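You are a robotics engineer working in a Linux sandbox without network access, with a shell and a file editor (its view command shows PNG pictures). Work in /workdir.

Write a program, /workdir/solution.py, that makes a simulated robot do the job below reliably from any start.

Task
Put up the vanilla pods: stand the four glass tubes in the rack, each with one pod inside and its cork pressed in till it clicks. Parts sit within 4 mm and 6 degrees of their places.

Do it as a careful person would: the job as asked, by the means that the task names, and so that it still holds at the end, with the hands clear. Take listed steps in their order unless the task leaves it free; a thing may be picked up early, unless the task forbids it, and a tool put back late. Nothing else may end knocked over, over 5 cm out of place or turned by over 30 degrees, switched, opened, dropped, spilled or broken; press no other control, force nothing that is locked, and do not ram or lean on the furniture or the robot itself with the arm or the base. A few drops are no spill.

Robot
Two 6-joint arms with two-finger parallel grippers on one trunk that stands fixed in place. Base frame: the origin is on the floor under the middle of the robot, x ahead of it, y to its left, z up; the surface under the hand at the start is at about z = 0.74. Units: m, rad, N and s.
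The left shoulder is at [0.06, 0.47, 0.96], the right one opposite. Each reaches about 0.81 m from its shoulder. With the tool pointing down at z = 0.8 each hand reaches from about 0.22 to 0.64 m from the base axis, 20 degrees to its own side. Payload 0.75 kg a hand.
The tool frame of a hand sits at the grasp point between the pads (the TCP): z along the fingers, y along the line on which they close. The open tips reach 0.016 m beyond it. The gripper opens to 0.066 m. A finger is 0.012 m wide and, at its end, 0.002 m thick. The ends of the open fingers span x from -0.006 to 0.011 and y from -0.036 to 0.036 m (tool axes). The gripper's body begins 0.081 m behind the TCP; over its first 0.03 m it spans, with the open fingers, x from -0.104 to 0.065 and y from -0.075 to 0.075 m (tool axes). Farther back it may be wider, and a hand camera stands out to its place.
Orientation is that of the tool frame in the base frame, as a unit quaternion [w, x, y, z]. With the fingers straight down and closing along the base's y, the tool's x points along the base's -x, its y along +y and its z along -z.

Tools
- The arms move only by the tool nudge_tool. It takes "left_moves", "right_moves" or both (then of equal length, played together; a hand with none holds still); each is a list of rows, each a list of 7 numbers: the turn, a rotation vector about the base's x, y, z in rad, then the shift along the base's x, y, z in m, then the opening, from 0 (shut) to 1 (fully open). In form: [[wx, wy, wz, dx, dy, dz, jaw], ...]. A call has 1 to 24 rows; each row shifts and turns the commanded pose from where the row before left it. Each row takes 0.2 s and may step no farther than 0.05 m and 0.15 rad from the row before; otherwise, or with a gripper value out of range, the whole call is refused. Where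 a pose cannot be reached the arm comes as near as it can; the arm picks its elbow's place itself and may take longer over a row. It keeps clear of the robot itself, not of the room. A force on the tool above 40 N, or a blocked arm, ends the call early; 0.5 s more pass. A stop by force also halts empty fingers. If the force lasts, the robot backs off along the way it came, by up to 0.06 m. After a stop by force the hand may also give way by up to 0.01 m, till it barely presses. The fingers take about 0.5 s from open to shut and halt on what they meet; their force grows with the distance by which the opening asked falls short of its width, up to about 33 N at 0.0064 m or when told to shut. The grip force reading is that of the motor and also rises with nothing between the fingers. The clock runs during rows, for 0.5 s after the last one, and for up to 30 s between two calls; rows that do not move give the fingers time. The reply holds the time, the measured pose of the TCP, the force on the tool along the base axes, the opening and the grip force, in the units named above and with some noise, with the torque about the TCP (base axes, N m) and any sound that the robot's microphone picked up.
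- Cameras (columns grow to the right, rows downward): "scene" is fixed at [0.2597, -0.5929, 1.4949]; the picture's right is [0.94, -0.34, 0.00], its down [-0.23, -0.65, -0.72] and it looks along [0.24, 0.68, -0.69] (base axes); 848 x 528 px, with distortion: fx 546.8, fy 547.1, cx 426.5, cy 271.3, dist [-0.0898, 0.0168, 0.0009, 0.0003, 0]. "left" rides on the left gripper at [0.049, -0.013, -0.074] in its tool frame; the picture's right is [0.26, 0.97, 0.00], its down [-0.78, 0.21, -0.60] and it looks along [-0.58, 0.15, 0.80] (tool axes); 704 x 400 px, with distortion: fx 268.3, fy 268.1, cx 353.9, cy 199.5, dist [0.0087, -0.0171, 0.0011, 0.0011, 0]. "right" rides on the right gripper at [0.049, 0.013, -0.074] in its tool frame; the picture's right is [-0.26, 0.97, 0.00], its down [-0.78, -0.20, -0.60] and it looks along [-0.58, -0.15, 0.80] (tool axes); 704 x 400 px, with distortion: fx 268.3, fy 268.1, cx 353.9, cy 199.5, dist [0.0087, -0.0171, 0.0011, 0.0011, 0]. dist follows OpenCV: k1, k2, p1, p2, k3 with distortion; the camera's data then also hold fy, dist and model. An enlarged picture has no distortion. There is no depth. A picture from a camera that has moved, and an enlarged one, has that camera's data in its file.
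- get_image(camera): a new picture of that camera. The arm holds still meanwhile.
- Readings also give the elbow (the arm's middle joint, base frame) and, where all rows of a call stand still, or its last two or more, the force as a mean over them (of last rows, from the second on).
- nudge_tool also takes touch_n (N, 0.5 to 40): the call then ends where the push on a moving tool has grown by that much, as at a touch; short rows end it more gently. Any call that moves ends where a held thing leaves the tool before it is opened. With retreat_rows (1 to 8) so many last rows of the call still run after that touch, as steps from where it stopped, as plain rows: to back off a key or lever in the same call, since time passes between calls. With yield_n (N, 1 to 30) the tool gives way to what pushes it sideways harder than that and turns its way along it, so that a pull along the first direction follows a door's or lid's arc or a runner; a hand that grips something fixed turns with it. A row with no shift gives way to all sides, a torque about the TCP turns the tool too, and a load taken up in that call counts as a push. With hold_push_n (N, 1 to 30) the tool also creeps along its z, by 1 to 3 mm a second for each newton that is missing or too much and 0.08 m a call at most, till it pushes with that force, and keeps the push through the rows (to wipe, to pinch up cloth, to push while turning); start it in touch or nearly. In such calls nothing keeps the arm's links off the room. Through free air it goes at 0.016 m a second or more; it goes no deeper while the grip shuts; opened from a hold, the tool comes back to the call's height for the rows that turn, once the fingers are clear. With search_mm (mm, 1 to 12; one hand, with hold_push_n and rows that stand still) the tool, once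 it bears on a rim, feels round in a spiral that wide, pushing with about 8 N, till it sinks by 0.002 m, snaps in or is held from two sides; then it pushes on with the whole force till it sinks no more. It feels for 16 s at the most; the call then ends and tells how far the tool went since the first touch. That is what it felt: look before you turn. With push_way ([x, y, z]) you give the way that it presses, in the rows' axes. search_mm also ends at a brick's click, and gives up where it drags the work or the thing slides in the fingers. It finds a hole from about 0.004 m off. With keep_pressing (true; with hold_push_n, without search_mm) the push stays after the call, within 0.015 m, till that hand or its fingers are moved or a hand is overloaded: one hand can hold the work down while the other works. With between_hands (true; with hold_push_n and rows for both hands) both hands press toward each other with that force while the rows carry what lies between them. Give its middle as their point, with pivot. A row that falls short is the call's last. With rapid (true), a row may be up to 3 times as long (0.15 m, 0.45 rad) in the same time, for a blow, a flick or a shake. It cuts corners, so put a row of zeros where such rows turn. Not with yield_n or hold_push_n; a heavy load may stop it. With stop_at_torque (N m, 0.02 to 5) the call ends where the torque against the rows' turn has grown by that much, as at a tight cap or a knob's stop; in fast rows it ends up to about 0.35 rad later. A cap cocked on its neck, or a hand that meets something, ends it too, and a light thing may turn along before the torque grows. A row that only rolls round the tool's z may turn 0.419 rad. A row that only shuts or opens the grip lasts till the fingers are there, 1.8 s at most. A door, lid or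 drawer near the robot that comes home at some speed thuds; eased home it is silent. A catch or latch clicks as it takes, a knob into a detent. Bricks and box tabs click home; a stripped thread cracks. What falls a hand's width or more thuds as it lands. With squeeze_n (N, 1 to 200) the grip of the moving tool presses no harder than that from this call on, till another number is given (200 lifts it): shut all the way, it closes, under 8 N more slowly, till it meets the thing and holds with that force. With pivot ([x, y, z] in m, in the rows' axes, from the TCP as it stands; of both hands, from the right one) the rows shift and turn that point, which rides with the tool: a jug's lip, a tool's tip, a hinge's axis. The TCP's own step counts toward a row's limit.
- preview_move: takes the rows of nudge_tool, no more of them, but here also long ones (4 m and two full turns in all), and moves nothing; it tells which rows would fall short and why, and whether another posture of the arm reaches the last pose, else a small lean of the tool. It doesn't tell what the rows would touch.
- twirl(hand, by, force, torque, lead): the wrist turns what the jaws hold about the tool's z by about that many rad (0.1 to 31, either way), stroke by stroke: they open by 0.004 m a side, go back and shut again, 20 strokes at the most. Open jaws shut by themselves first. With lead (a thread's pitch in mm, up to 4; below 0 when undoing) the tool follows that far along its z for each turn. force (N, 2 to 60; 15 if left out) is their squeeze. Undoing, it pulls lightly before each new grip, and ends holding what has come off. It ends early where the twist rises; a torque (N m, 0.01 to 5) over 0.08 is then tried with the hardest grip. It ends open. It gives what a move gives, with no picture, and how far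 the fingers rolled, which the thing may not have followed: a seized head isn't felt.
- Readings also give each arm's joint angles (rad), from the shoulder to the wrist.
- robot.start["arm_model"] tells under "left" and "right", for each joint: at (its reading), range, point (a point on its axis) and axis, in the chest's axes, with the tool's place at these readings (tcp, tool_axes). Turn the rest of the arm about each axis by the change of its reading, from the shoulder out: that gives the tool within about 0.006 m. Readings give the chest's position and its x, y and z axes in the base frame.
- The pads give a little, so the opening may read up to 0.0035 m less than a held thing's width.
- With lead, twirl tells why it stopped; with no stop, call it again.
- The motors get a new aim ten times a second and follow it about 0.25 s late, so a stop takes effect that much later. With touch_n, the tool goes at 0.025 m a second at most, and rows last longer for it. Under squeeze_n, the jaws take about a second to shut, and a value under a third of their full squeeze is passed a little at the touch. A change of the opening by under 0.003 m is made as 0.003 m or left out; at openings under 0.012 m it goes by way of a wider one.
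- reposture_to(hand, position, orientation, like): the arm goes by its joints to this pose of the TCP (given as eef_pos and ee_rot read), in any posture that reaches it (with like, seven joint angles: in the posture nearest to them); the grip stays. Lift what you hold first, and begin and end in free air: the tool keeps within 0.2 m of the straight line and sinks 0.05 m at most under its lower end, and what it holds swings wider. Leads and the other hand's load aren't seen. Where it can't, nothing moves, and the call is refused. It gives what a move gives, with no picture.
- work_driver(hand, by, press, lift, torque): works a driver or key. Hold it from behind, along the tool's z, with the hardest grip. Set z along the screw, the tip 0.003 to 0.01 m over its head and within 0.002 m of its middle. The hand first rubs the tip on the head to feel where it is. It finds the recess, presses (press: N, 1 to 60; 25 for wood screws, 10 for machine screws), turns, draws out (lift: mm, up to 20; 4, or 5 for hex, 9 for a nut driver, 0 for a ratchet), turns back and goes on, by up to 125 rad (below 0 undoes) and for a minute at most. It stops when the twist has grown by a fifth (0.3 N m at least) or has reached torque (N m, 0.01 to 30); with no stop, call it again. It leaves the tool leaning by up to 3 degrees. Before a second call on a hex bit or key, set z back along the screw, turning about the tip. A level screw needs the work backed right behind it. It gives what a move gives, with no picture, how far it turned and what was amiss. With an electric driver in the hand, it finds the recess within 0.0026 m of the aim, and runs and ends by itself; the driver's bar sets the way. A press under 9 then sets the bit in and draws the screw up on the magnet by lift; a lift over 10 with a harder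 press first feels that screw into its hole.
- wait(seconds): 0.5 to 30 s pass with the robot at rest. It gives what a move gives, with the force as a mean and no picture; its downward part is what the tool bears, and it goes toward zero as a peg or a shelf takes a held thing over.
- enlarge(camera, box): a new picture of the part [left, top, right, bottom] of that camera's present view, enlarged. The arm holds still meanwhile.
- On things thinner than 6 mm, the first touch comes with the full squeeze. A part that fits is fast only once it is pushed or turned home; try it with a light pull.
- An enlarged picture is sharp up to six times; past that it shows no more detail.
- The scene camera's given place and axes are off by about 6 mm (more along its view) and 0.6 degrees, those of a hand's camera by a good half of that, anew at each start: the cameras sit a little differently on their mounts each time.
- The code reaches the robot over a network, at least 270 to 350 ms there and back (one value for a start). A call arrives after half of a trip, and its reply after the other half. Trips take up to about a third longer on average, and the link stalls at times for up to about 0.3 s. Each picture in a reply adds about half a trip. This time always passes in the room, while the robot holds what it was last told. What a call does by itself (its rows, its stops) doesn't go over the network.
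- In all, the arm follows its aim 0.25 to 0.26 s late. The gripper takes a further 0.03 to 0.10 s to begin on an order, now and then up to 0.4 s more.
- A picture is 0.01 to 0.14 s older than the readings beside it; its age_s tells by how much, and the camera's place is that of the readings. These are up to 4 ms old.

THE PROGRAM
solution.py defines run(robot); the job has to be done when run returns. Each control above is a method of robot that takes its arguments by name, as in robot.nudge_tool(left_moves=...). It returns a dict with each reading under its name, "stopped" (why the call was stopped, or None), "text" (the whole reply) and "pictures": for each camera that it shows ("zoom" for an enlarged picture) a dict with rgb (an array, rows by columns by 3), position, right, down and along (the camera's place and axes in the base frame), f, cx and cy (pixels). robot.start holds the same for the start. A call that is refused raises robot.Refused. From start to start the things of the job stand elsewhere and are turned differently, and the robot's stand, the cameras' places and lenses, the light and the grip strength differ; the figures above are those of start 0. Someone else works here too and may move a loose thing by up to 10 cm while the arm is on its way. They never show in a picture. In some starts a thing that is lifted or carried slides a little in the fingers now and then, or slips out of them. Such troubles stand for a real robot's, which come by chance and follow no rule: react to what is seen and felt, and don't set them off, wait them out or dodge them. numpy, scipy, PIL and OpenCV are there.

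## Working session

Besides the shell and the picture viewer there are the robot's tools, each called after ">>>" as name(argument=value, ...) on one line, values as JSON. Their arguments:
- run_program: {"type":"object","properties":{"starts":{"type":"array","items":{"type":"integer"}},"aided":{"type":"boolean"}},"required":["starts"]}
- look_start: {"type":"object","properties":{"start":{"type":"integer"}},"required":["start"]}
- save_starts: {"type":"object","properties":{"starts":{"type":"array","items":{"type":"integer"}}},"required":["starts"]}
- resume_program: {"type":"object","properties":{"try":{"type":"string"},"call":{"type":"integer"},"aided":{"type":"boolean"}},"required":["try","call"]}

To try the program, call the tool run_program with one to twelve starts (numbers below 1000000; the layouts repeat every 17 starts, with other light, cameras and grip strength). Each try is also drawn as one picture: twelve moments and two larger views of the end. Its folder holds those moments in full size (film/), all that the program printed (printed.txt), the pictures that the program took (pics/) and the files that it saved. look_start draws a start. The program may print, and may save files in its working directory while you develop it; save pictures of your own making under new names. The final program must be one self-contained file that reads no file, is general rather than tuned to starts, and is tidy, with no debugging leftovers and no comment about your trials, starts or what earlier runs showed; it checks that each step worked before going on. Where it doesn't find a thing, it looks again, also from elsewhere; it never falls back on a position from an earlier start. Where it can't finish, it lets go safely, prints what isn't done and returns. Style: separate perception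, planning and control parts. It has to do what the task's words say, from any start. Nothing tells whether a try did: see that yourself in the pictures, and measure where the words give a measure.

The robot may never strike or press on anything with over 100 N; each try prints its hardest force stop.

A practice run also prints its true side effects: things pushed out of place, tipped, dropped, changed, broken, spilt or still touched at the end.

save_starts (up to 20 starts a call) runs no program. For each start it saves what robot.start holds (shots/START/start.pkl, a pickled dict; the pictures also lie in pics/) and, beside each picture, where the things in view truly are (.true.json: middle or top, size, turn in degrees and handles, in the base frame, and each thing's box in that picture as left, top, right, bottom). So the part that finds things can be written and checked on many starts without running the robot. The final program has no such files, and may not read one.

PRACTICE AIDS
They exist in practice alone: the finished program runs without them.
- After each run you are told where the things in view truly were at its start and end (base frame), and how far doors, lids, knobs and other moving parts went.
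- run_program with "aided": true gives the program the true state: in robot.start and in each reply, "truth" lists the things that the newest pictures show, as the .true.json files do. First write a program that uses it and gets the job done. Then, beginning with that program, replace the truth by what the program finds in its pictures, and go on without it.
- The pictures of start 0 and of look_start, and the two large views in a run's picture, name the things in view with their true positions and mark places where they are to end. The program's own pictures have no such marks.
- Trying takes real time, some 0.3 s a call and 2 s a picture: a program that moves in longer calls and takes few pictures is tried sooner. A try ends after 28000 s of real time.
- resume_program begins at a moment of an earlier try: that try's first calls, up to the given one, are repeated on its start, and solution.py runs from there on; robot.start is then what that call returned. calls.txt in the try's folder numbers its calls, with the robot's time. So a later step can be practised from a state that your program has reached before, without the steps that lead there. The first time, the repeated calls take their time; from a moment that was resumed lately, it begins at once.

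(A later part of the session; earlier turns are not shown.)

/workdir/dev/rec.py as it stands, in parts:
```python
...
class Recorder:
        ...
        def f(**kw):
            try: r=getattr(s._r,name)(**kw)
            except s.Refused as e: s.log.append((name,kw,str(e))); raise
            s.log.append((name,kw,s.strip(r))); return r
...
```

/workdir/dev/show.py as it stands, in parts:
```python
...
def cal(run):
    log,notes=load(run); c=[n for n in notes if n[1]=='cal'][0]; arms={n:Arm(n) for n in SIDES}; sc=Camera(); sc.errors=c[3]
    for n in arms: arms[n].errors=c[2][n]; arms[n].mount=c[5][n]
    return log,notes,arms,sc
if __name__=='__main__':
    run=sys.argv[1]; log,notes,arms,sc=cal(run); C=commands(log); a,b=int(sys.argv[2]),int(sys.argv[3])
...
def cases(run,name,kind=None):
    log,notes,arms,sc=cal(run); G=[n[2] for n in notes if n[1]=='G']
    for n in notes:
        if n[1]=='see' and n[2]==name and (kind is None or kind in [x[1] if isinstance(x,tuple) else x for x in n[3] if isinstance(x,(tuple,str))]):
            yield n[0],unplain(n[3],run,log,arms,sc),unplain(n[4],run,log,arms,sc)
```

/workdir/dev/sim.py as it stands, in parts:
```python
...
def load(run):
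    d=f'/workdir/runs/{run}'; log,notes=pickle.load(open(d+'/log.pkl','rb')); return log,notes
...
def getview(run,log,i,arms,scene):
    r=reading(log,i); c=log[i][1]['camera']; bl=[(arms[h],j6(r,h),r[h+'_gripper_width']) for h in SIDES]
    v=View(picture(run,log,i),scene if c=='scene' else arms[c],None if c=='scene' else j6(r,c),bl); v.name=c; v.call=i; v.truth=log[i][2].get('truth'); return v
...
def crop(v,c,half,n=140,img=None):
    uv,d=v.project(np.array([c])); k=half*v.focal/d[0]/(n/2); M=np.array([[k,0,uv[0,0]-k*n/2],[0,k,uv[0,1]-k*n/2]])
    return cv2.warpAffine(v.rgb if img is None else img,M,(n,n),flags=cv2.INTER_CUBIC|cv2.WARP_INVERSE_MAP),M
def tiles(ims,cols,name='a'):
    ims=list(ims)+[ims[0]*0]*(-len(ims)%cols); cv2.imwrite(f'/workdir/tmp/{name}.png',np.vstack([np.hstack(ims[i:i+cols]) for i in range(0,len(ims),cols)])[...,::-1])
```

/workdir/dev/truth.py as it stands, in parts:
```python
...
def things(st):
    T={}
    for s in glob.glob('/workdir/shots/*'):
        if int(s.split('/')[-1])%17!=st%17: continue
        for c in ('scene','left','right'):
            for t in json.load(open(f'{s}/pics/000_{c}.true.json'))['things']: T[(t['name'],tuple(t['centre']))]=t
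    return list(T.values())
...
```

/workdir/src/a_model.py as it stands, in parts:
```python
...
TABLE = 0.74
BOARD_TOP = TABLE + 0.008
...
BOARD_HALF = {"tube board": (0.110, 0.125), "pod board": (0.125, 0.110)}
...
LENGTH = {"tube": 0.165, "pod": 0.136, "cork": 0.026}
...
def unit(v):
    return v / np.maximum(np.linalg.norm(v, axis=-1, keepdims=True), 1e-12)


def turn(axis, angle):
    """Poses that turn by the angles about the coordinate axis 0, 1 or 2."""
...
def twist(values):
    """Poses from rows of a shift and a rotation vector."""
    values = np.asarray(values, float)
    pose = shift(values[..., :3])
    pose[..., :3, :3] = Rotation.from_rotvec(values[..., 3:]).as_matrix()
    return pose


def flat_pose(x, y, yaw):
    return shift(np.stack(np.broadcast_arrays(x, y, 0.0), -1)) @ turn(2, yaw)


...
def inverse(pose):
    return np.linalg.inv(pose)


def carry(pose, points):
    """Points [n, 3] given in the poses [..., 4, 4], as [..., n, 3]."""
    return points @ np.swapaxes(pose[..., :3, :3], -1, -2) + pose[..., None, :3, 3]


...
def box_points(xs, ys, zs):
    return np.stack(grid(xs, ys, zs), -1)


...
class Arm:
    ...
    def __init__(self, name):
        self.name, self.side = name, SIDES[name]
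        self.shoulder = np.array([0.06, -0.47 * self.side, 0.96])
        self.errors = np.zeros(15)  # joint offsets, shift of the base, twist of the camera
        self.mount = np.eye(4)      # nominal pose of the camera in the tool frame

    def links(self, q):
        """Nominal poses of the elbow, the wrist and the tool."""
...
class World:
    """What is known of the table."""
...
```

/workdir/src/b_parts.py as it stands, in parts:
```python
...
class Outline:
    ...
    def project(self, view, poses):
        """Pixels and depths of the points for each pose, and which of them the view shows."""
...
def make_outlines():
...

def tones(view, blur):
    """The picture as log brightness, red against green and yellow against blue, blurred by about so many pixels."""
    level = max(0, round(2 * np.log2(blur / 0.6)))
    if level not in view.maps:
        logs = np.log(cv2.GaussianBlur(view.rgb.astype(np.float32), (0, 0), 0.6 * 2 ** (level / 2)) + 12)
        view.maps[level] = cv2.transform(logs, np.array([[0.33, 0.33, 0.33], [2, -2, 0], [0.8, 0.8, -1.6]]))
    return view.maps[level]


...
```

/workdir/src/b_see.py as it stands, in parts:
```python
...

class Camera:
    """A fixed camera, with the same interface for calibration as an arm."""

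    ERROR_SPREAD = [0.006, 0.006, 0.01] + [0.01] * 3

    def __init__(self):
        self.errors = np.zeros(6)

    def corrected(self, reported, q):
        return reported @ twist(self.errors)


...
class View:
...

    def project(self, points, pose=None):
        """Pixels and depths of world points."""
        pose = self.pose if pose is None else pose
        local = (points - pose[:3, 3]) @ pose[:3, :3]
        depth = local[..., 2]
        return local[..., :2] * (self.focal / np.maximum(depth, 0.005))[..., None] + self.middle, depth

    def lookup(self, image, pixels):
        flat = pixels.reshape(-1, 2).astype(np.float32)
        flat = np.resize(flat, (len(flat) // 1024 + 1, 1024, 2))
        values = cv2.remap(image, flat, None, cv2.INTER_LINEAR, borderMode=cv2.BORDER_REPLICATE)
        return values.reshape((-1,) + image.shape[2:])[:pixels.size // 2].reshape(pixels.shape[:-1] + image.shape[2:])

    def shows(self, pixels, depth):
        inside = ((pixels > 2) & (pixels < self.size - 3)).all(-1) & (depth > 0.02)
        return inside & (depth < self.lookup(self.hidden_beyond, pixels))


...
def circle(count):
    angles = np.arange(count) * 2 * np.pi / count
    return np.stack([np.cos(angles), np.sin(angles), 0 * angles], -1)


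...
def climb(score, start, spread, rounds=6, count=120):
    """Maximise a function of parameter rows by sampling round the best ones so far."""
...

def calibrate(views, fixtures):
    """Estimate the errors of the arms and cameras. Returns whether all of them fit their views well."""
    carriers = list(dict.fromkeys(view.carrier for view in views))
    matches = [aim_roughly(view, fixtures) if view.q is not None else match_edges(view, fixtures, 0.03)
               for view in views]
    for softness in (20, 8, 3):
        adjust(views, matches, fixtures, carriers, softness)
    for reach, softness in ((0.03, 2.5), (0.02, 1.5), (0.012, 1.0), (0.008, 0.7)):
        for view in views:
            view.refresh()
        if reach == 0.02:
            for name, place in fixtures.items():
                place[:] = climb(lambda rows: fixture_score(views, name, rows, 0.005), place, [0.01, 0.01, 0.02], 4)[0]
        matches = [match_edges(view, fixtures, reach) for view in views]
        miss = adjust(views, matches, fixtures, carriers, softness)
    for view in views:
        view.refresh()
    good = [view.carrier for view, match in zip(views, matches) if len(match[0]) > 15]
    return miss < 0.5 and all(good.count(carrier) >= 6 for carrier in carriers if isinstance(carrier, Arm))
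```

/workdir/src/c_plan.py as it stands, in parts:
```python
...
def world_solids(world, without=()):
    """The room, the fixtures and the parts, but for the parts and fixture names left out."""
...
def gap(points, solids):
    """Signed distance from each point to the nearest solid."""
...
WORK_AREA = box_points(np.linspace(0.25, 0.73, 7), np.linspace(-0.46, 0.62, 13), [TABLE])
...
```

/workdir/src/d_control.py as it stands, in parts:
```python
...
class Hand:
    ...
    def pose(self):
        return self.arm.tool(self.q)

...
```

View /workdir/tmp/b.png

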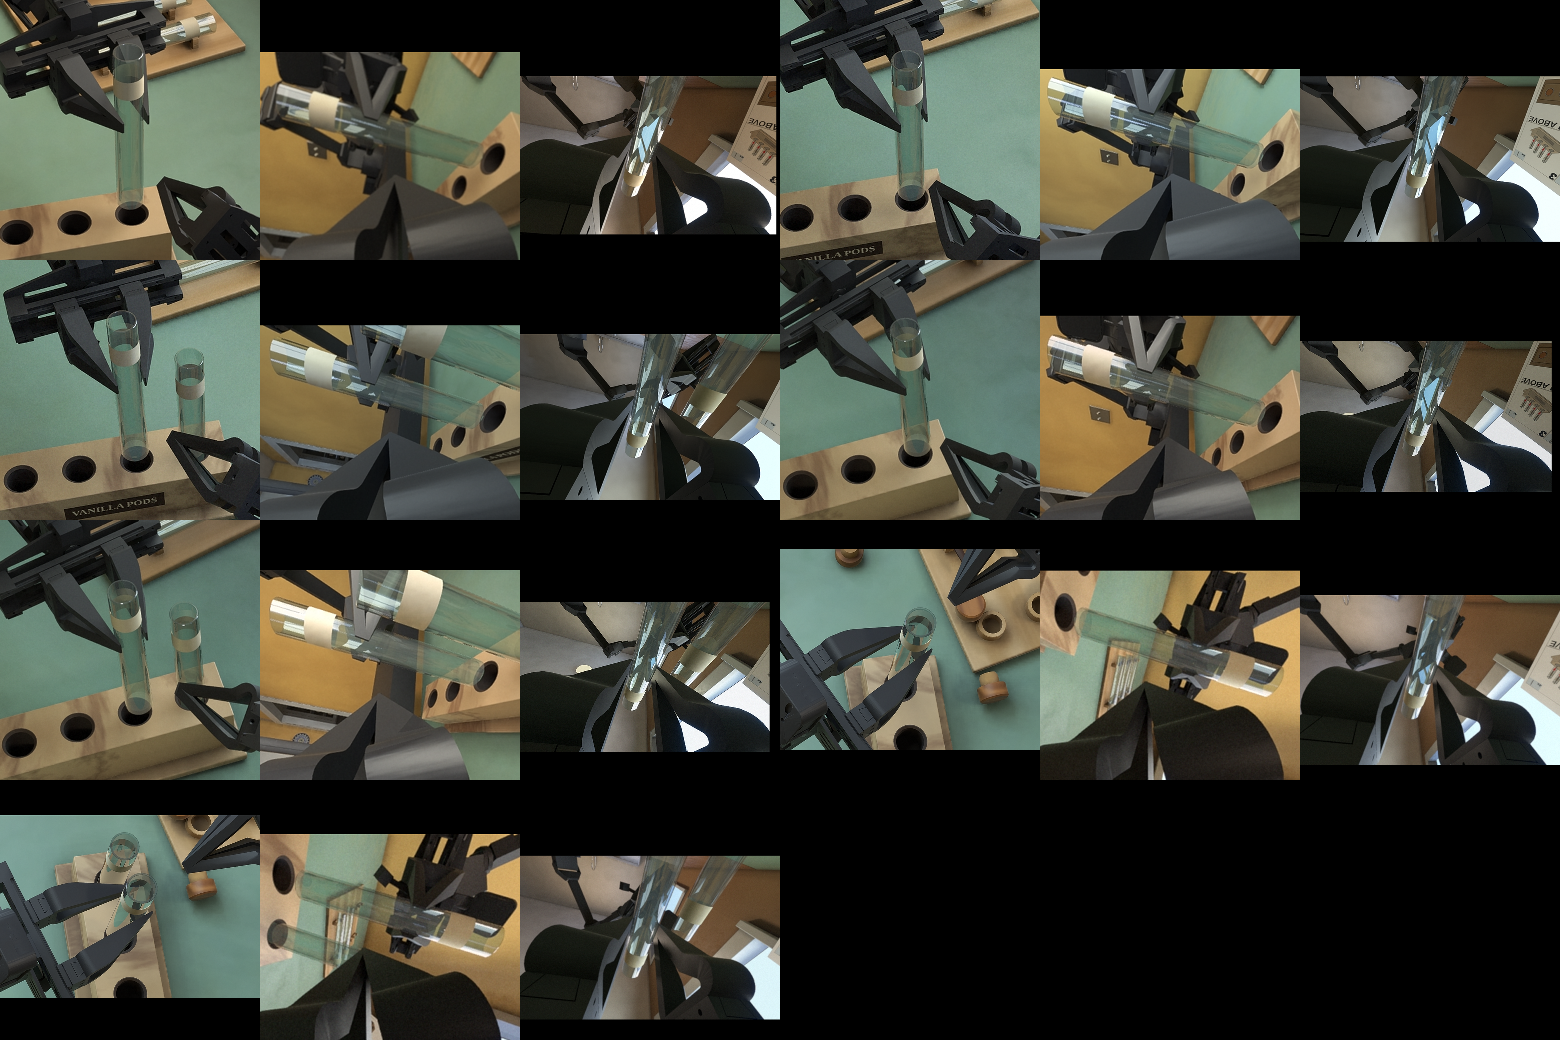

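View /workdir/tmp/a.png

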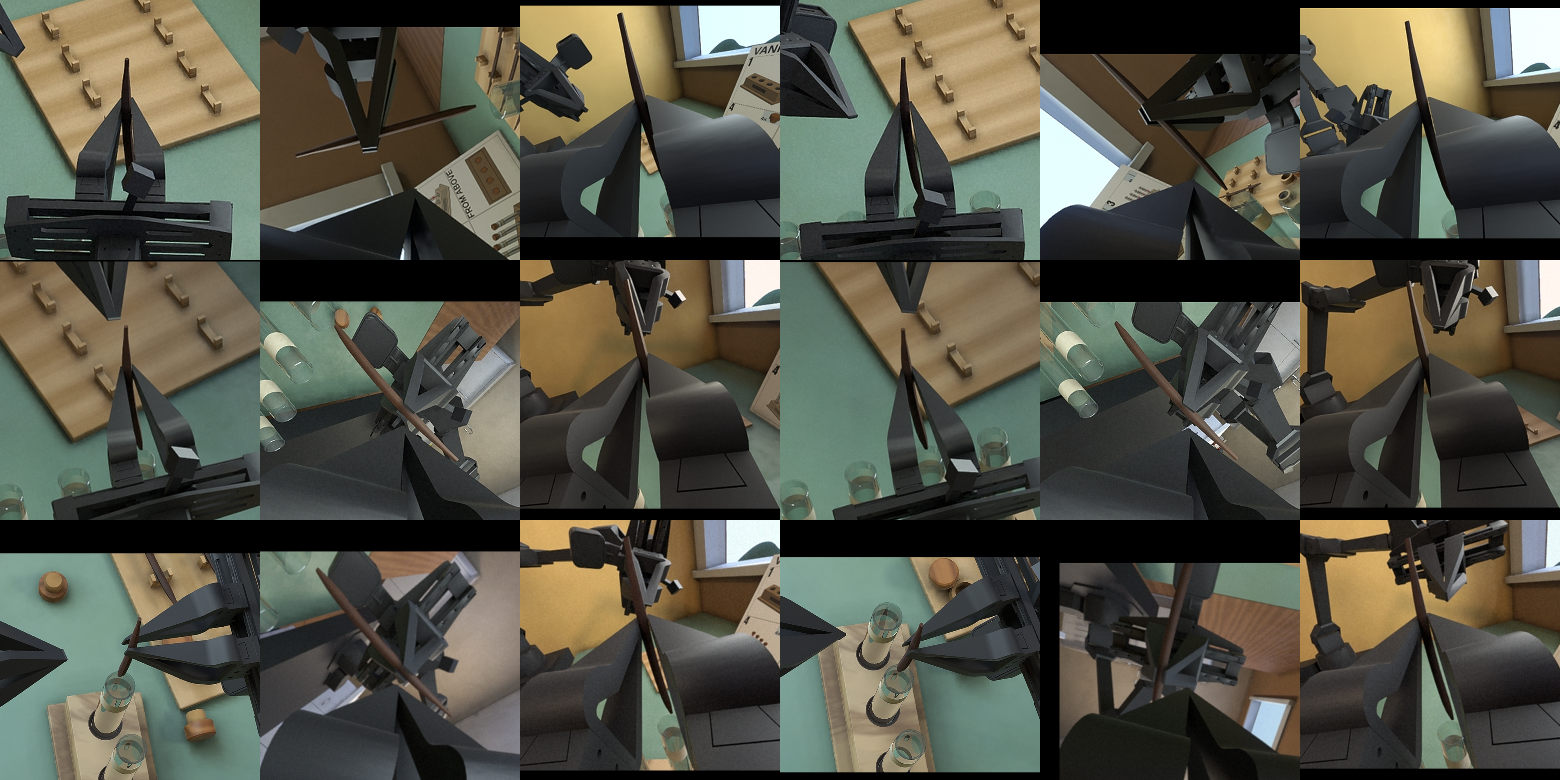

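```bash
cd /workdir/dev; cat > t24.py <<'E'
from show import *
for run in ('016_start0','016_start3','016_start11','016_start12','014_start9'):
    log,notes,arms,sc=cal(run); c=[n for n in notes if n[1]=='cal'][0]; F=c[4]; D={}
    for i in range(c[0]+1):
        if log[i][0]=='enlarge':
            v=getview(run,log,i,arms,sc); im=tones(v,2)
            P=box_points(np.linspace(.3,.7,20),np.linspace(-.4,.55,40),[TABLE]); P=P[gap(P+[0,0,.004],world_solids(World(F))[1:])>.05]
            B=np.vstack([carry(flat_pose(*F[n]),box_points(np.linspace(-.1,.1,9),[-.1,.1],[BOARD_TOP])) for n in BOARD_HALF])
            row=[]
            for Q in (P,B):
                px,d=v.project(Q); s=v.shows(px,d); row+=list(np.median(v.lookup(im,px)[s],0)) if s.sum()>5 else [np.nan]*3
            D.setdefault(v.name,[]).append(row)
    for n,d in D.items(): print(run,n.ljust(5),np.nanmedian(d,0).round(2),np.nanstd(d,0).round(2))
E
python t24.py 2>/dev/null
```

```text
016_start0 scene [ 5.   -0.28  0.15  4.89  0.4   0.66] [0.09 0.01 0.02 0.06 0.03 0.07]
016_start0 left  [ 4.87 -0.26  0.2   4.83  0.47  0.73] [0.07 0.03 0.01 0.07 0.09 0.11]
016_start0 right [ 4.83 -0.26  0.21  4.74  0.43  0.72] [0.07 0.03 0.03 0.05 0.04 0.07]
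016_start3 scene [ 4.96 -0.44 -0.01  5.03  0.24  0.46] [0.04 0.01 0.02 0.02 0.   0.02]
016_start3 left  [ 4.92 -0.45  0.01  4.89  0.21  0.48] [0.06 0.03 0.04 0.06 0.11 0.12]
016_start3 right [ 4.98 -0.46 -0.01  4.98  0.26  0.53] [0.06 0.03 0.02 0.06 0.02 0.05]
016_start11 scene [ 4.85 -0.44  0.01  4.81  0.28  0.52] [0.09 0.01 0.01 0.03 0.01 0.03]
016_start11 left  [ 4.6  -0.39  0.02  4.65  0.2   0.41] [0.2  0.02 0.03 0.1  0.13 0.15]
016_start11 right [ 4.81 -0.26  0.15  4.73  0.44  0.67] [0.13 0.08 0.02 0.08 0.06 0.1 ]
016_start12 scene [ 4.98 -0.45 -0.03  4.89  0.23  0.45] [0.01 0.01 0.01 0.04 0.13 0.12]
016_start12 left  [ 4.97 -0.37  0.06  4.89  0.26  0.49] [0.06 0.04 0.02 0.07 0.11 0.12]
016_start12 right [ 5.   -0.29  0.13  4.97  0.4   0.64] [0.04 0.03 0.02 0.06 0.03 0.06]
```

```bash
cd /workdir/dev; python - <<'E'
s=open('../src/b_parts.py').read()
i=s.index('def tones(')
s=s[:i]+'''def part_maps(view, blur):
    """The picture's tones and edges, blurred by about so many pixels.

    An edge is the doubled angle of its normal, as a vector that is near one long where it is clear.
    """
    level = max(0, round(2 * np.log2(blur / 0.8)))
    if level not in view.maps:
        blur = 0.8 * 2 ** (level / 2)
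        image = cv2.GaussianBlur(view.tones(), (0, 0), blur)
        dx, dy = (cv2.Sobel(image, -1, *order, scale=blur / 8) for order in ((1, 0), (0, 1)))
        xx, yy, xy = (cv2.transform(product, np.ones((1, 3))) for product in (dx * dx, dy * dy, dx * dy))
        scale = 0.65 * (xx + yy) + 1.3 * cv2.GaussianBlur(xx + yy, (0, 0), 2.5 * blur) + EPS ** 2
        view.maps[level] = image, np.dstack([(xx - yy) / scale, 2 * xy / scale])
    return view.maps[level]


EPS = 0.02


def part_evidence(view, outline, poses, reach):
    """For each pose, the strokes' edge evidence and the face's tones, each with what of it the view shows."""
    pixels, depth, shown = outline.project(view, poses)
    image, edges = part_maps(view, reach * view.focal / max(np.median(depth[0]), 0.05))
    count = len(outline.strokes)
    strokes = pixels[:, :3 * count].reshape(len(poses), count, 3, 2)
    x, y = np.moveaxis(unit(strokes[:, :, 2] - strokes[:, :, 0]), -1, 0)
    found = view.lookup(edges, strokes).mean(2)
    return (found[..., 0] * (y * y - x * x) - found[..., 1] * 2 * x * y,
            shown[:, :3 * count].reshape(-1, count, 3).all(2),
            view.lookup(image, pixels[:, 3 * count:]), shown[:, 3 * count:])
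'''
open('../src/b_parts.py','w').write(s)
s=open('../src/b_see.py').read()
s=s.replace('''        self.errors = np.zeros(6)

    def corrected''','''        self.errors = np.zeros(6)
        self.cast = np.zeros(3)

    def corrected''')
s=s.replace('''    def project(self, points, pose=None):''','''    def tones(self):
        """Log brightness, red against green and yellow against blue, without the camera's colour cast."""
        mixing = np.array([[0.33, 0.33, 0.33], [2, -2, 0], [0.8, 0.8, -1.6]])
        return cv2.transform(np.log(self.rgb.astype(np.float32) + 12), np.column_stack([mixing, -self.carrier.cast]))

    def project(self, points, pose=None):''')
s=s.replace('''def calibrate(views, fixtures):''','''def balance_colours(views, fixtures):
    """Set each camera's colour cast so that the bare table has its usual tone."""
    points = WORK_AREA[gap(WORK_AREA, world_solids(World(fixtures))[1:]) > 0.04]
    samples = {}
    for view in views:
        pixels, depth = view.project(points)
        samples.setdefault(view.carrier, []).extend(view.lookup(view.tones(), pixels)[view.shows(pixels, depth)])
    for carrier, tones in samples.items():
        carrier.cast += (np.median(tones, 0) - TABLE_TONE) * [0, 1, 1]


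def calibrate(views, fixtures):''')
s=s.replace('''class Camera:''','''TABLE_TONE = np.array([4.9, -0.4, 0.05])


class Camera:''')
open('../src/b_see.py','w').write(s)
s=open('../src/a_model.py').read()
s=s.replace('''camera in the tool frame
''','''camera in the tool frame
        self.cast = np.zeros(3)     # of the camera's colours
''')
open('../src/a_model.py','w').write(s)
s=open('show.py').read()
s=s.replace('''    return log,notes,arms,sc
if''','''    f=f'/workdir/tmp/cast_{run}.pkl'
    if not os.path.exists(f):
        balance_colours([getview(run,log,i,arms,sc) for i in range(c[0]+1) if log[i][0]=='enlarge'],c[4]); pickle.dump([x.cast for x in [sc,*arms.values()]],open(f,'wb'))
    for x,k in zip([sc,*arms.values()],pickle.load(open(f,'rb'))): x.cast=k
    return log,notes,arms,sc
def draw(v,kind,T,half=None,n=260,O=None,c=None):
    o=(O or OUTLINES)[kind]; im,M=crop(v,T[:3,3] if c is None else c,half or LENGTH[kind]/2+.015,n); px,d,s=o.project(v,T[None]); px=(px[0]-M[:,2])/M[0,0]; k=3*len(o.strokes)
    for j,(p,q) in enumerate(zip(px,s[0])):
        if q and np.abs(p).max()<5000: cv2.circle(im,tuple(np.rint(p*8).astype(int)),7,(255,0,0) if j<k else (0,0,255),-1,cv2.LINE_AA,3)
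    return im
if''')
open('show.py','w').write(s)
E
cat > t25.py <<'E'
from show import *
import show
O=show.OUTLINES=make_outlines()
def esc(views,kind,poses,reach):
    t=0
    for v in views:
        e,s,_,_=part_evidence(v,O[kind],poses,reach); t=t+((e-.15)*s)@O[kind].weights
    return t
def efit(views,p):
    T=p.pose; best=[]
    for spin in ((0,1.57,3.14,4.71) if p.kind=='pod' else (0,)):
      T=p.pose@turn(2,spin)
      for reach,sp in((.002,.002),(.001,.001),(.0005,.0005)):
        r,s=climb(lambda r:esc(views,p.kind,T@twist(r),reach)-.2*((r/[.004,.004,.004,.1,.1,1])**2).sum(1),np.zeros(6),[sp]*3+[sp/LENGTH[p.kind]]*2+[.3],5,100); T=T@twist(r)
      best.append((s,T))
    return max(best,key=lambda x:x[0])[1]
name,kind=sys.argv[1:3]; ims=[]
for run in sys.argv[4:]:
    for k,(call,a,r) in enumerate(cases(run,name,kind)):
        if k<int(sys.argv[3]) and r:
            T=efit(a[0],r); row=[draw(v,kind,T,n=310) for v in a[0]]; row+=[row[0]*0]*((3 if name=='refit_held' else 2)-len(row)); ims+=row
            ev=[part_evidence(v,O[kind],T[None],.0005) for v in a[0]]
            print(run,call,((T-r.pose)[:3,3]*1e3).round(1),np.degrees(np.arccos(min(1,T[:3,2]@r.pose[:3,2]))).round(1),[(int(s.sum()),round(float((e*s).sum()/max(1,s.sum())),2)) for e,s,_,_ in ev])
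tiles(ims,6)
E
python t25.py refit_part tube 2 016_start0 016_start3 016_start11 016_start12
```

```text
016_start0 100 [ 0.1 -0.3 -0.5] 0.5 [(32, 0.47), (22, 0.41)]
016_start3 134 [ 2.   0.2 -3. ] 0.4 [(32, 0.41), (22, 0.47)]
016_start3 165 [ 2.2  0.4 -2.5] 0.1 [(32, 0.42), (22, 0.45)]
016_start11 101 [-0.5 -0.1  1.5] 0.8 [(31, 0.33), (22, 0.38)]
016_start11 128 [ 0.9  1.1 -2.6] 0.3 [(32, 0.47), (22, 0.43)]
016_start12 97 [ 1.1  1.  -2.4] 2.4 [(13, 0.49), (22, 0.43)]
016_start12 134 [ 5.4  0.8 -6.9] 0.5 [(13, 0.31), (22, 0.39)]
```

View /workdir/tmp/a.png

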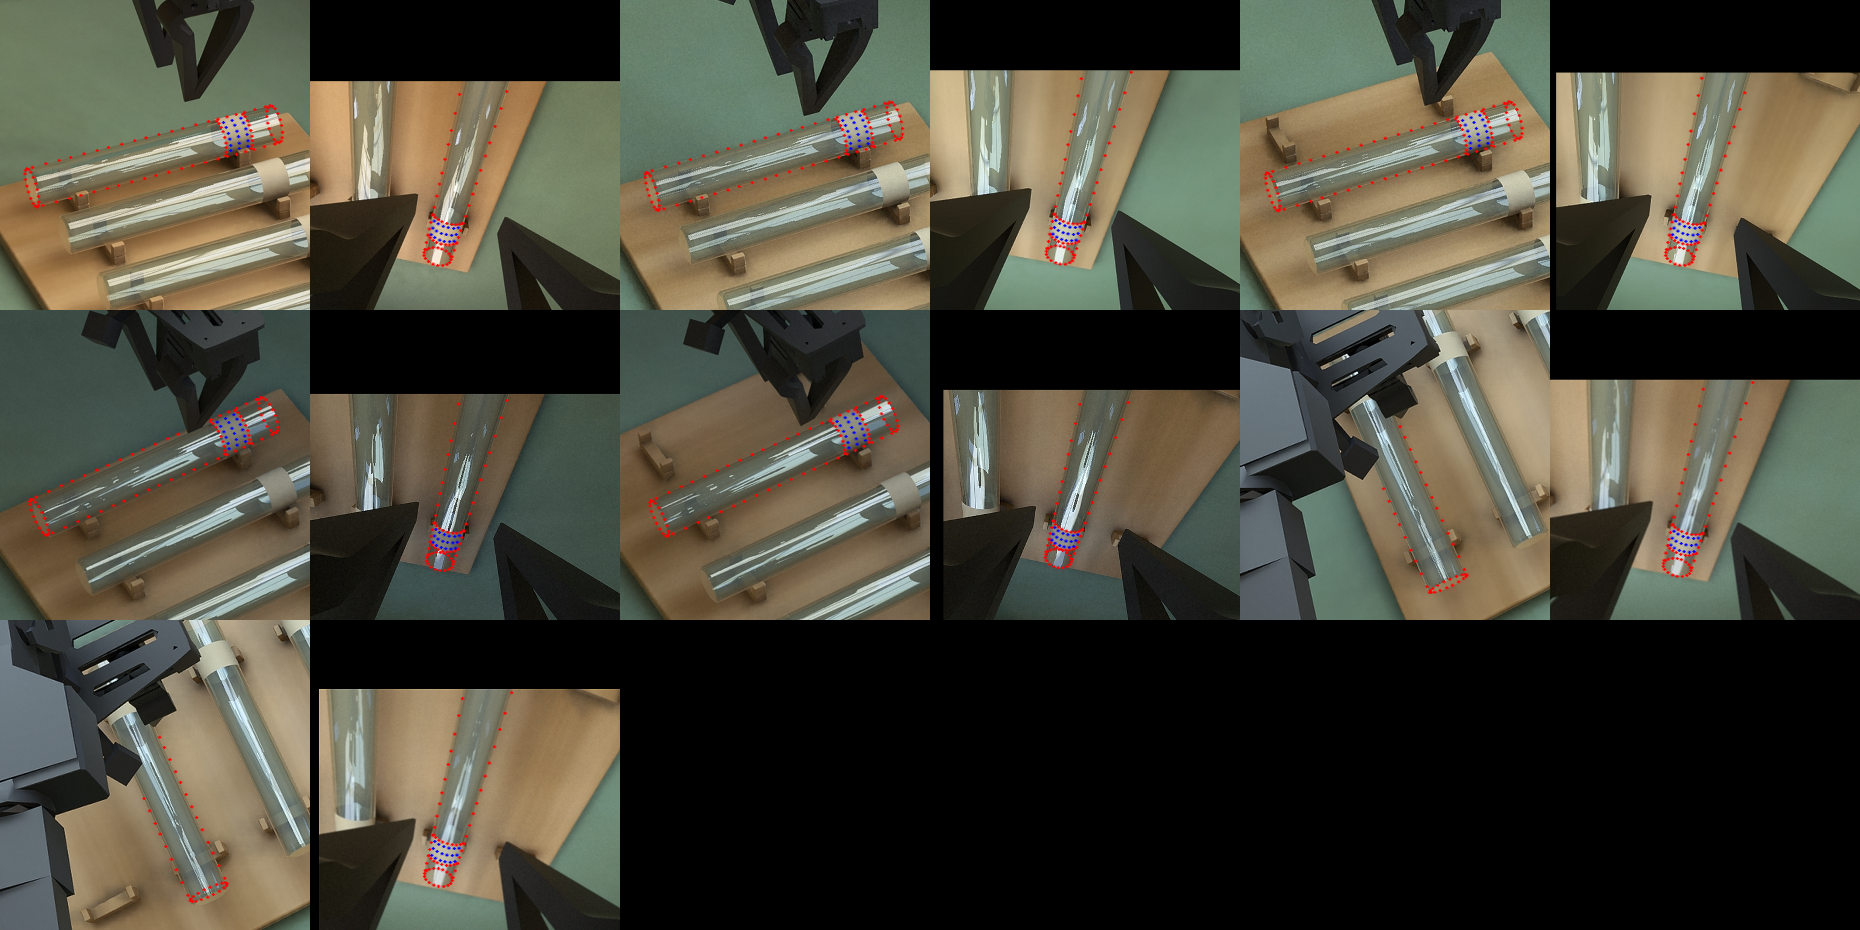

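```bash
cd /workdir/dev; cat > t26.py <<'E'
from show import *
ims=[]
for run,name,idx,vi in (('016_start3','refit_part',0,0),('016_start12','refit_part',1,1),('016_start3','refit_held',0,0),('016_start3','refit_held',0,1),('016_start12','refit_held',0,1)):
    call,a,r=list(cases(run,name,'tube'))[idx]; v=a[0][vi]; c=carry(r.pose,np.array([[0,0,0.0]]))[0]; t=cv2.GaussianBlur(v.tones(),(0,0),1.)
    ims.append(crop(v,c,.04,280)[0])
    for k,(m,s) in enumerate(((4.8,110),(0,200),(.2,250))): ims.append(np.dstack([crop(v,c,.04,280,np.clip(128+(t[...,k]-m)*s,0,255).astype(np.uint8))[0]]*3))
tiles(ims,4)
E
python t26.py
```

```text
(no output)
```

View /workdir/tmp/a.png

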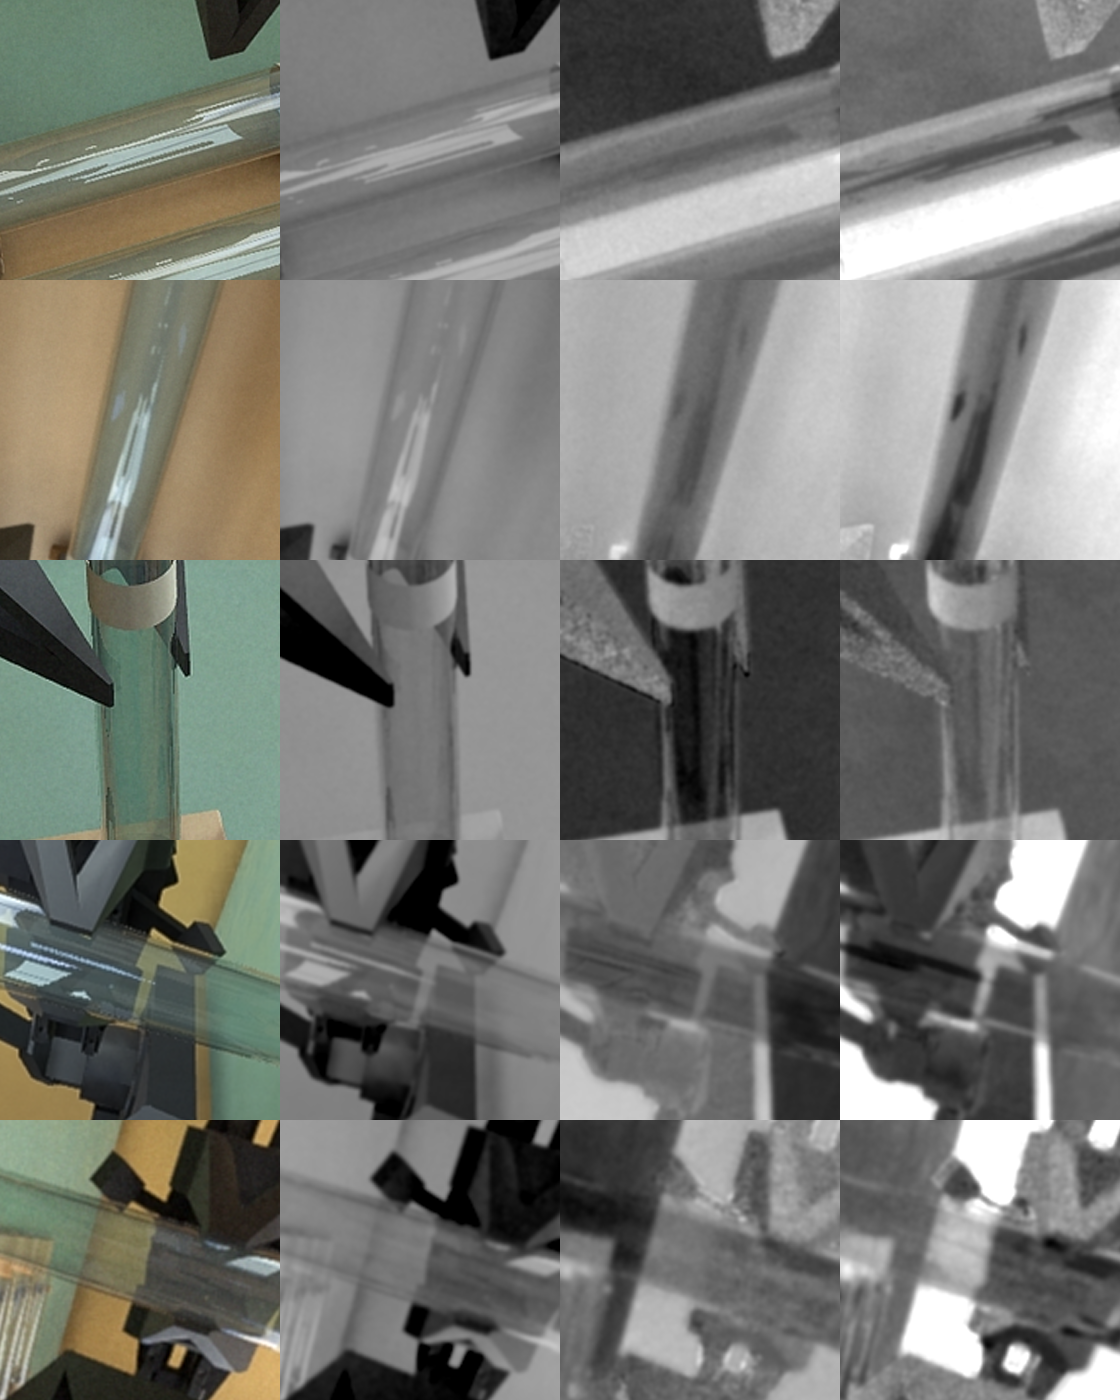

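```bash
cd /workdir/dev; sed -i 's/cv2.transform(product, np.ones((1, 3)))/cv2.transform(product, CW[None] ** 2)/; s/^EPS = 0.02/EPS = 0.02\nCW = np.ones(3)/' ../src/b_parts.py
cat > t27.py <<'E'
from show import *
import sim
O=make_outlines()
def esc(views,kind,poses,reach):
    t=0
    for v in views:
        e,s,_,_=part_evidence(v,O[kind],poses,reach); t=t+((e-.15)*s)@O[kind].weights
    return t
def efit(views,p,sched):
    T=p.pose
    for reach,sp in sched:
        r,s=climb(lambda r:esc(views,p.kind,T@twist(r),reach)-.2*((r/[.004,.004,.004,.1,.1,1])**2).sum(1),np.zeros(6),[sp]*3+[sp/LENGTH[p.kind]]*2+[.3],6,100); T=T@twist(r)
    return T
S={'a':((1,1,1),.02),'b':((.5,1.3,.4),.02),'c':((.5,1.3,.4),.01),'d':((.3,1.3,.2),.015)}
SCH={'coarse':((.002,.002),(.001,.001),(.0005,.0005)),'mid':((.001,.002),(.0005,.0007)),'fine':((.001,.002),(.0005,.0007),(.0003,.0003))}
R={}
kind=sys.argv[1]
for run in ('016_start0','016_start3','016_start11','016_start12','014_start9'):
  for name in ('refit_part','refit_held'):
    for k,(call,a,r) in enumerate(cases(run,name,kind)):
        if not r or k>3: continue
        for key,(w,e) in S.items():
            sim.CW=np.array(w,float); sim.EPS=e
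            for v in a[0]: v.maps={}
            for sk,sch in SCH.items():
                T=efit(a[0],r,sch); R.setdefault((name,key,sk),[]).append(np.r_[(T-r.pose)[:3,3]*1e3,np.degrees(np.arccos(min(1,T[:3,2]@r.pose[:3,2])))])
for k,v in R.items(): v=np.array(v); print(k,len(v),v.mean(0).round(1),v.std(0).round(1),np.abs(v).max(0).round(1))
E
time python t27.py tube
```

```text
('refit_part', 'a', 'coarse') 17 [ 1.7 -0.7 -2.5  1.3] [2.4 3.  2.3 1.2] [6.1 9.7 7.6 4.6]
('refit_part', 'a', 'mid') 17 [ 1.2 -0.2 -1.9  1. ] [1.4 1.6 2.1 0.9] [4.  4.3 7.  4. ]
('refit_part', 'a', 'fine') 17 [ 1.1 -0.2 -2.   1.1] [1.4 1.6 2.1 1. ] [3.8 4.3 7.1 4.1]
('refit_part', 'b', 'coarse') 17 [ 1.9 -0.1 -3.4  1.1] [2.6 1.9 2.8 1.1] [6.2 5.4 8.8 4.1]
('refit_part', 'b', 'mid') 17 [ 1.5 -0.3 -2.2  1.1] [1.8 2.1 2.6 0.7] [5.9 7.2 9.1 2.4]
('refit_part', 'b', 'fine') 17 [ 1.5 -0.3 -2.4  1.2] [2.  2.1 3.  0.8] [6.2 7.3 9.9 2.8]
('refit_part', 'c', 'coarse') 17 [ 1.7 -0.6 -3.1  1.3] [2.5 3.1 3.2 1.1] [ 5.9 10.3  8.3  4. ]
('refit_part', 'c', 'mid') 17 [ 1.7  0.  -2.9  1.1] [2.2 1.8 2.5 0.7] [5.9 5.6 9.1 2.7]
('refit_part', 'c', 'fine') 17 [ 1.8  0.  -3.1  1.2] [2.3 1.8 2.9 0.8] [ 6.3  5.6 10.   2.8]
('refit_part', 'd', 'coarse') 17 [ 1.8 -0.4 -3.1  1.4] [2.7 2.4 3.4 1.2] [6.6 6.8 9.5 4.7]
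('refit_part', 'd', 'mid') 17 [ 1.8  0.  -2.8  1.1] [2.  1.7 3.  0.8] [6.1 5.2 9.7 3.5]
('refit_part', 'd', 'fine') 17 [ 1.8  0.  -2.9  1.3] [2.  1.7 3.3 0.9] [ 6.4  5.3 10.1  3.6]
('refit_held', 'a', 'coarse') 17 [-0.   0.   0.4  1.5] [1.6 2.1 2.  1.2] [5.2 6.8 5.7 4.7]
('refit_held', 'a', 'mid') 17 [-0.2  0.2  0.5  0.7] [1.2 1.5 2.  0.4] [2.3 4.2 5.8 1.8]
('refit_held', 'a', 'fine') 17 [-0.2  0.2  0.5  0.8] [1.2 1.4 2.  0.4] [2.4 4.2 5.8 1.8]
('refit_held', 'b', 'coarse') 17 [-0.5 -0.7  0.4  1.3] [1.1 2.4 2.2 1. ] [3.3 7.7 6.4 3.4]
('refit_held', 'b', 'mid') 17 [-0.1  0.   0.8  0.9] [1.3 1.5 1.5 0.7] [3.1 3.3 3.9 2.9]
('refit_held', 'b', 'fine') 17 [-0.1 -0.   0.8  0.9] [1.3 1.6 1.5 0.7] [3.1 3.3 4.1 2.8]
('refit_held', 'c', 'coarse') 17 [-0.4 -0.6  0.5  1.2] [1.2 2.2 2.4 0.9] [3.4 7.8 6.7 2.9]
('refit_held', 'c', 'mid') 17 [-0.2  0.1  1.   0.8] [1.3 1.4 1.5 0.6] [3.2 3.1 4.  2.5]
('refit_held', 'c', 'fine') 17 [-0.2  0.   1.   0.8] [1.2 1.4 1.5 0.5] [3.1 3.1 4.1 2.5]
('refit_held', 'd', 'coarse') 17 [-0.4 -0.8  0.4  1.4] [1.1 2.4 2.2 1.2] [3.4 7.9 6.5 3.6]
('refit_held', 'd', 'mid') 17 [-0.3 -0.2  0.5  1.1] [1.2 1.6 1.5 0.8] [3.1 4.1 4.  3.4]
('refit_held', 'd', 'fine') 17 [-0.3 -0.2  0.5  1.1] [1.3 1.6 1.5 0.8] [3.1 4.  4.  3.5]
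real	1m39.941s
user	1m37.068s
sys	0m2.860s
```

```bash
cd /workdir/dev; python - <<'E'
import truth as TR
for t in TR.things(0)[:30]:
    if t['name'] in('glass tube','cork','whole vanilla pod'): print(t)
E
cat > t28.py <<'E'
from show import *
import sim
sim.CW=np.array([.7,1.2,.5]); sim.EPS=.02
offs=np.arange(-16,16.01,.1)*1e-3
def prof(v,T,zs):
    eye=carry(inverse(T),v.pose[None,:3,3])[0]; F=T@turn(2,np.arctan2(eye[1],eye[0])); P=carry(F,box_points([0],offs,zs)).reshape(len(offs),len(zs),3); px,d=v.project(P); s=v.shows(px,d)
    im,ed=part_maps(v,.0002*v.focal/d.mean()); x,y=np.moveaxis(unit(px[:,-1]-px[:,0]),-1,0); f=v.lookup(ed,px); e=(f[...,0]*(y*y-x*x)[:,None]-f[...,1]*2*(x*y)[:,None])*s
    return e.sum(1)/np.maximum(s.sum(1),1),s.mean()
for run in ('016_start0','016_start3','016_start11','016_start12','014_start9'):
  for name in ('refit_part','refit_held'):
    for k,(call,a,r) in enumerate(cases(run,name,'tube')):
        if not r or k>3: continue
        out=[]
        for v in a[0][:2]:
          for zs in (np.linspace(-.05,.03,60),np.linspace(.046,.059,20)):
            p,s=prof(v,r.pose,zs); L=np.where((offs<-.009)&(offs>-.015),p,-1).argmax(); Rr=np.where((offs>.009)&(offs<.015),p,-1).argmax()
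            out.append('%5.1f %4.1f (%.1f)|'%((offs[L]+offs[Rr])*500,(offs[Rr]-offs[L])*500,min(p[L],p[Rr])) if s>.3 else ' '*16+'|')
        print(run[4:].ljust(8),name[6:],*out)
E
python t28.py
```

```text
{'name': 'glass tube', 'centre': [0.566, 0.492, 0.767], 'size': [0.024, 0.024, 0.165], 'yaw': 95.0, 'tilt': 90, 'foot_top_z': [0.753, 0.781]}
{'name': 'glass tube', 'centre': [0.571, 0.436, 0.767], 'size': [0.024, 0.024, 0.165], 'yaw': 95.0, 'tilt': 90, 'foot_top_z': [0.753, 0.781]}
{'name': 'glass tube', 'centre': [0.577, 0.373, 0.767], 'size': [0.024, 0.024, 0.165], 'yaw': 95.0, 'tilt': 90, 'foot_top_z': [0.753, 0.781]}
{'name': 'glass tube', 'centre': [0.582, 0.313, 0.767], 'size': [0.024, 0.024, 0.165], 'yaw': 95.0, 'tilt': 90, 'foot_top_z': [0.753, 0.781]}
{'name': 'whole vanilla pod', 'centre': [0.61, -0.067, 0.764], 'size': [0.009, 0.005, 0.136], 'yaw': 90.0, 'tilt': 90, 'foot_top_z': [0.761, 0.767], 'box': [390, 223, 403, 274]}
{'name': 'whole vanilla pod', 'centre': [0.61, -0.119, 0.764], 'size': [0.009, 0.005, 0.136], 'yaw': 90.0, 'tilt': 90, 'foot_top_z': [0.761, 0.767], 'box': [362, 227, 377, 277]}
{'name': 'whole vanilla pod', 'centre': [0.611, -0.171, 0.764], 'size': [0.009, 0.005, 0.136], 'yaw': 90.0, 'tilt': 90, 'foot_top_z': [0.761, 0.767], 'box': [334, 234, 353, 282]}
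{'name': 'whole vanilla pod', 'centre': [0.611, -0.223, 0.764], 'size': [0.009, 0.005, 0.136], 'yaw': 90.0, 'tilt': 90, 'foot_top_z': [0.761, 0.767], 'box': [308, 238, 330, 286]}
{'name': 'cork', 'centre': [0.461, -0.048, 0.762], 'size': [0.028, 0.028, 0.026], 'yaw': 89.0, 'tilt': 0, 'foot_top_z': [0.749, 0.775], 'box': [388, 174, 407, 193]}
{'name': 'cork', 'centre': [0.562, -0.309, 0.753], 'size': [0.028, 0.028, 0.026], 'yaw': 109.0, 'tilt': 180, 'foot_top_z': [0.74, 0.766], 'box': [265, 240, 280, 257]}
{'name': 'cork', 'centre': [0.486, -0.097, 0.762], 'size': [0.028, 0.028, 0.026], 'yaw': 75.0, 'tilt': 3, 'foot_top_z': [0.748, 0.776], 'box': [362, 192, 379, 210]}
{'name': 'cork', 'centre': [0.486, -0.225, 0.763], 'size': [0.028, 0.028, 0.026], 'yaw': -90.0, 'tilt': 0, 'foot_top_z': [0.75, 0.776], 'box': [288, 207, 306, 225]}
start0   part  -0.2 11.1 (0.6)|   0.3 12.3 (0.5)|  -0.8 10.5 (0.5)|   0.1 12.3 (0.5)|
start0   held  -1.0 11.9 (0.6)|  -1.3 12.2 (0.6)|   0.6 10.4 (0.4)|  -0.5 12.0 (0.5)|
start3   part   1.6 11.1 (0.6)|   1.0 11.3 (0.4)|  -1.0 10.3 (0.5)|  -0.1 12.2 (0.6)|
start3   part   1.8 12.1 (0.5)|   1.5 12.2 (0.6)|  -0.7 10.0 (0.5)|  -0.1 12.1 (0.5)|
start3   part   1.3 11.4 (0.5)|   0.3 11.0 (0.4)|  -0.2 10.3 (0.5)|  -0.3 12.2 (0.5)|
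start3   part  -0.3 10.4 (0.6)|  -0.1 11.1 (0.4)|   0.2 11.0 (0.5)|  -0.2 12.3 (0.5)|
start3   held  -1.1 10.4 (0.5)|  -1.4 12.2 (0.7)|   1.4 10.4 (0.4)|  -0.2 12.4 (0.7)|
start3   held  -1.2 10.5 (0.6)|  -1.5 12.2 (0.7)|  -0.8 10.7 (0.4)|  -0.0 12.3 (0.7)|
start3   held  -1.5 10.7 (0.5)|  -1.1 12.7 (0.7)|   0.1 10.4 (0.4)|   0.5 12.3 (0.7)|
start3   held  -0.5 10.1 (0.5)|  -0.7 12.2 (0.7)|   2.0 11.0 (0.5)|   1.1 12.3 (0.7)|
start11  part  -1.1 12.3 (0.5)|   0.1 13.1 (0.4)|  -0.5 11.3 (0.5)|  -0.1 12.2 (0.5)|
start11  part   0.7 11.9 (0.5)|   1.0 12.2 (0.6)|  -0.4 11.1 (0.5)|  -1.7 13.1 (0.4)|
start11  part   0.1 11.6 (0.5)|   0.6 12.1 (0.5)|  -0.5 11.0 (0.5)|  -1.0 12.2 (0.5)|
start11  part  -0.7 10.3 (0.5)|   0.9 12.1 (0.4)|   0.6 10.5 (0.5)|  -0.8 13.0 (0.3)|
start11  held   1.1 10.1 (0.5)|   0.5 12.4 (0.6)|   1.8 11.6 (0.3)|   1.3 12.5 (0.8)|
start11  held   1.0 11.1 (0.5)|  -0.0 12.4 (0.7)|   0.6 11.3 (0.4)|   0.9 12.4 (0.7)|
start11  held   0.9 10.9 (0.5)|  -0.3 12.4 (0.7)|   1.0 11.8 (0.3)|   0.6 12.3 (0.7)|
start11  held   1.4 11.5 (0.5)|   0.6 12.4 (0.6)|   1.8 12.1 (0.5)|   1.6 12.4 (0.7)|
start12  part  -1.4 10.4 (0.6)|                 |  -1.4 10.5 (0.5)|  -0.8 12.3 (0.5)|
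start12  part  -0.5  9.8 (0.6)|                 |  -0.3 10.0 (0.5)|   0.1 12.2 (0.5)|
start12  part  -0.7  9.9 (0.6)|                 |  -0.6 10.2 (0.5)|  -0.6 12.3 (0.5)|
start12  part   0.4 10.3 (0.4)|                 |   0.1 11.1 (0.5)|  -0.4 12.4 (0.6)|
start12  held   0.6 11.0 (0.3)|   0.2 11.9 (0.4)|   0.4 10.0 (0.4)|   0.4 12.5 (0.8)|
start12  held  -0.2 12.0 (0.4)|  -0.1 11.9 (0.6)|  -0.2 11.1 (0.3)|   1.1 12.5 (0.8)|
start12  held   0.3 11.6 (0.4)|  -0.8 12.2 (0.6)|  -0.6 11.4 (0.3)|   1.1 12.3 (0.7)|
start12  held   1.9 12.7 (0.5)|   0.6 12.1 (0.5)|  -1.1 11.3 (0.4)|   0.7 12.3 (0.6)|
start9   part  -1.1 10.2 (0.0)|  -0.0 13.4 (0.0)|   0.4  9.4 (-0.0)|  -1.2 13.0 (-0.1)|
start9   part   0.6 13.7 (0.1)|   1.7 10.7 (-0.1)|  -1.7 13.2 (-0.0)|  -2.9 12.0 (-0.0)|
start9   part  -1.6 13.3 (0.1)|   2.5 11.5 (0.4)|  -0.4  9.5 (0.0)|   0.1 14.0 (0.0)|
start9   part  -1.4 12.7 (0.0)|  -1.4 12.8 (0.0)|   1.3 13.7 (0.0)|  -0.8 11.0 (0.0)|
start9   held   0.8 13.8 (0.0)|  -2.2 12.7 (0.0)|   1.0 13.9 (0.0)|   0.7 13.6 (0.0)|
start9   held  -1.4 13.5 (0.1)|  -1.4 10.7 (0.1)|  -1.8 10.8 (0.0)|  -1.3 10.7 (0.1)|
start9   held  -2.2 11.9 (0.0)|   1.2 11.6 (0.0)|   2.0 11.8 (0.0)|  -0.1 10.1 (0.2)|
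start9   held  -1.5 10.6 (0.1)|   2.4 12.6 (0.0)|  -1.1 11.1 (0.0)|   0.1 10.9 (0.2)|
```

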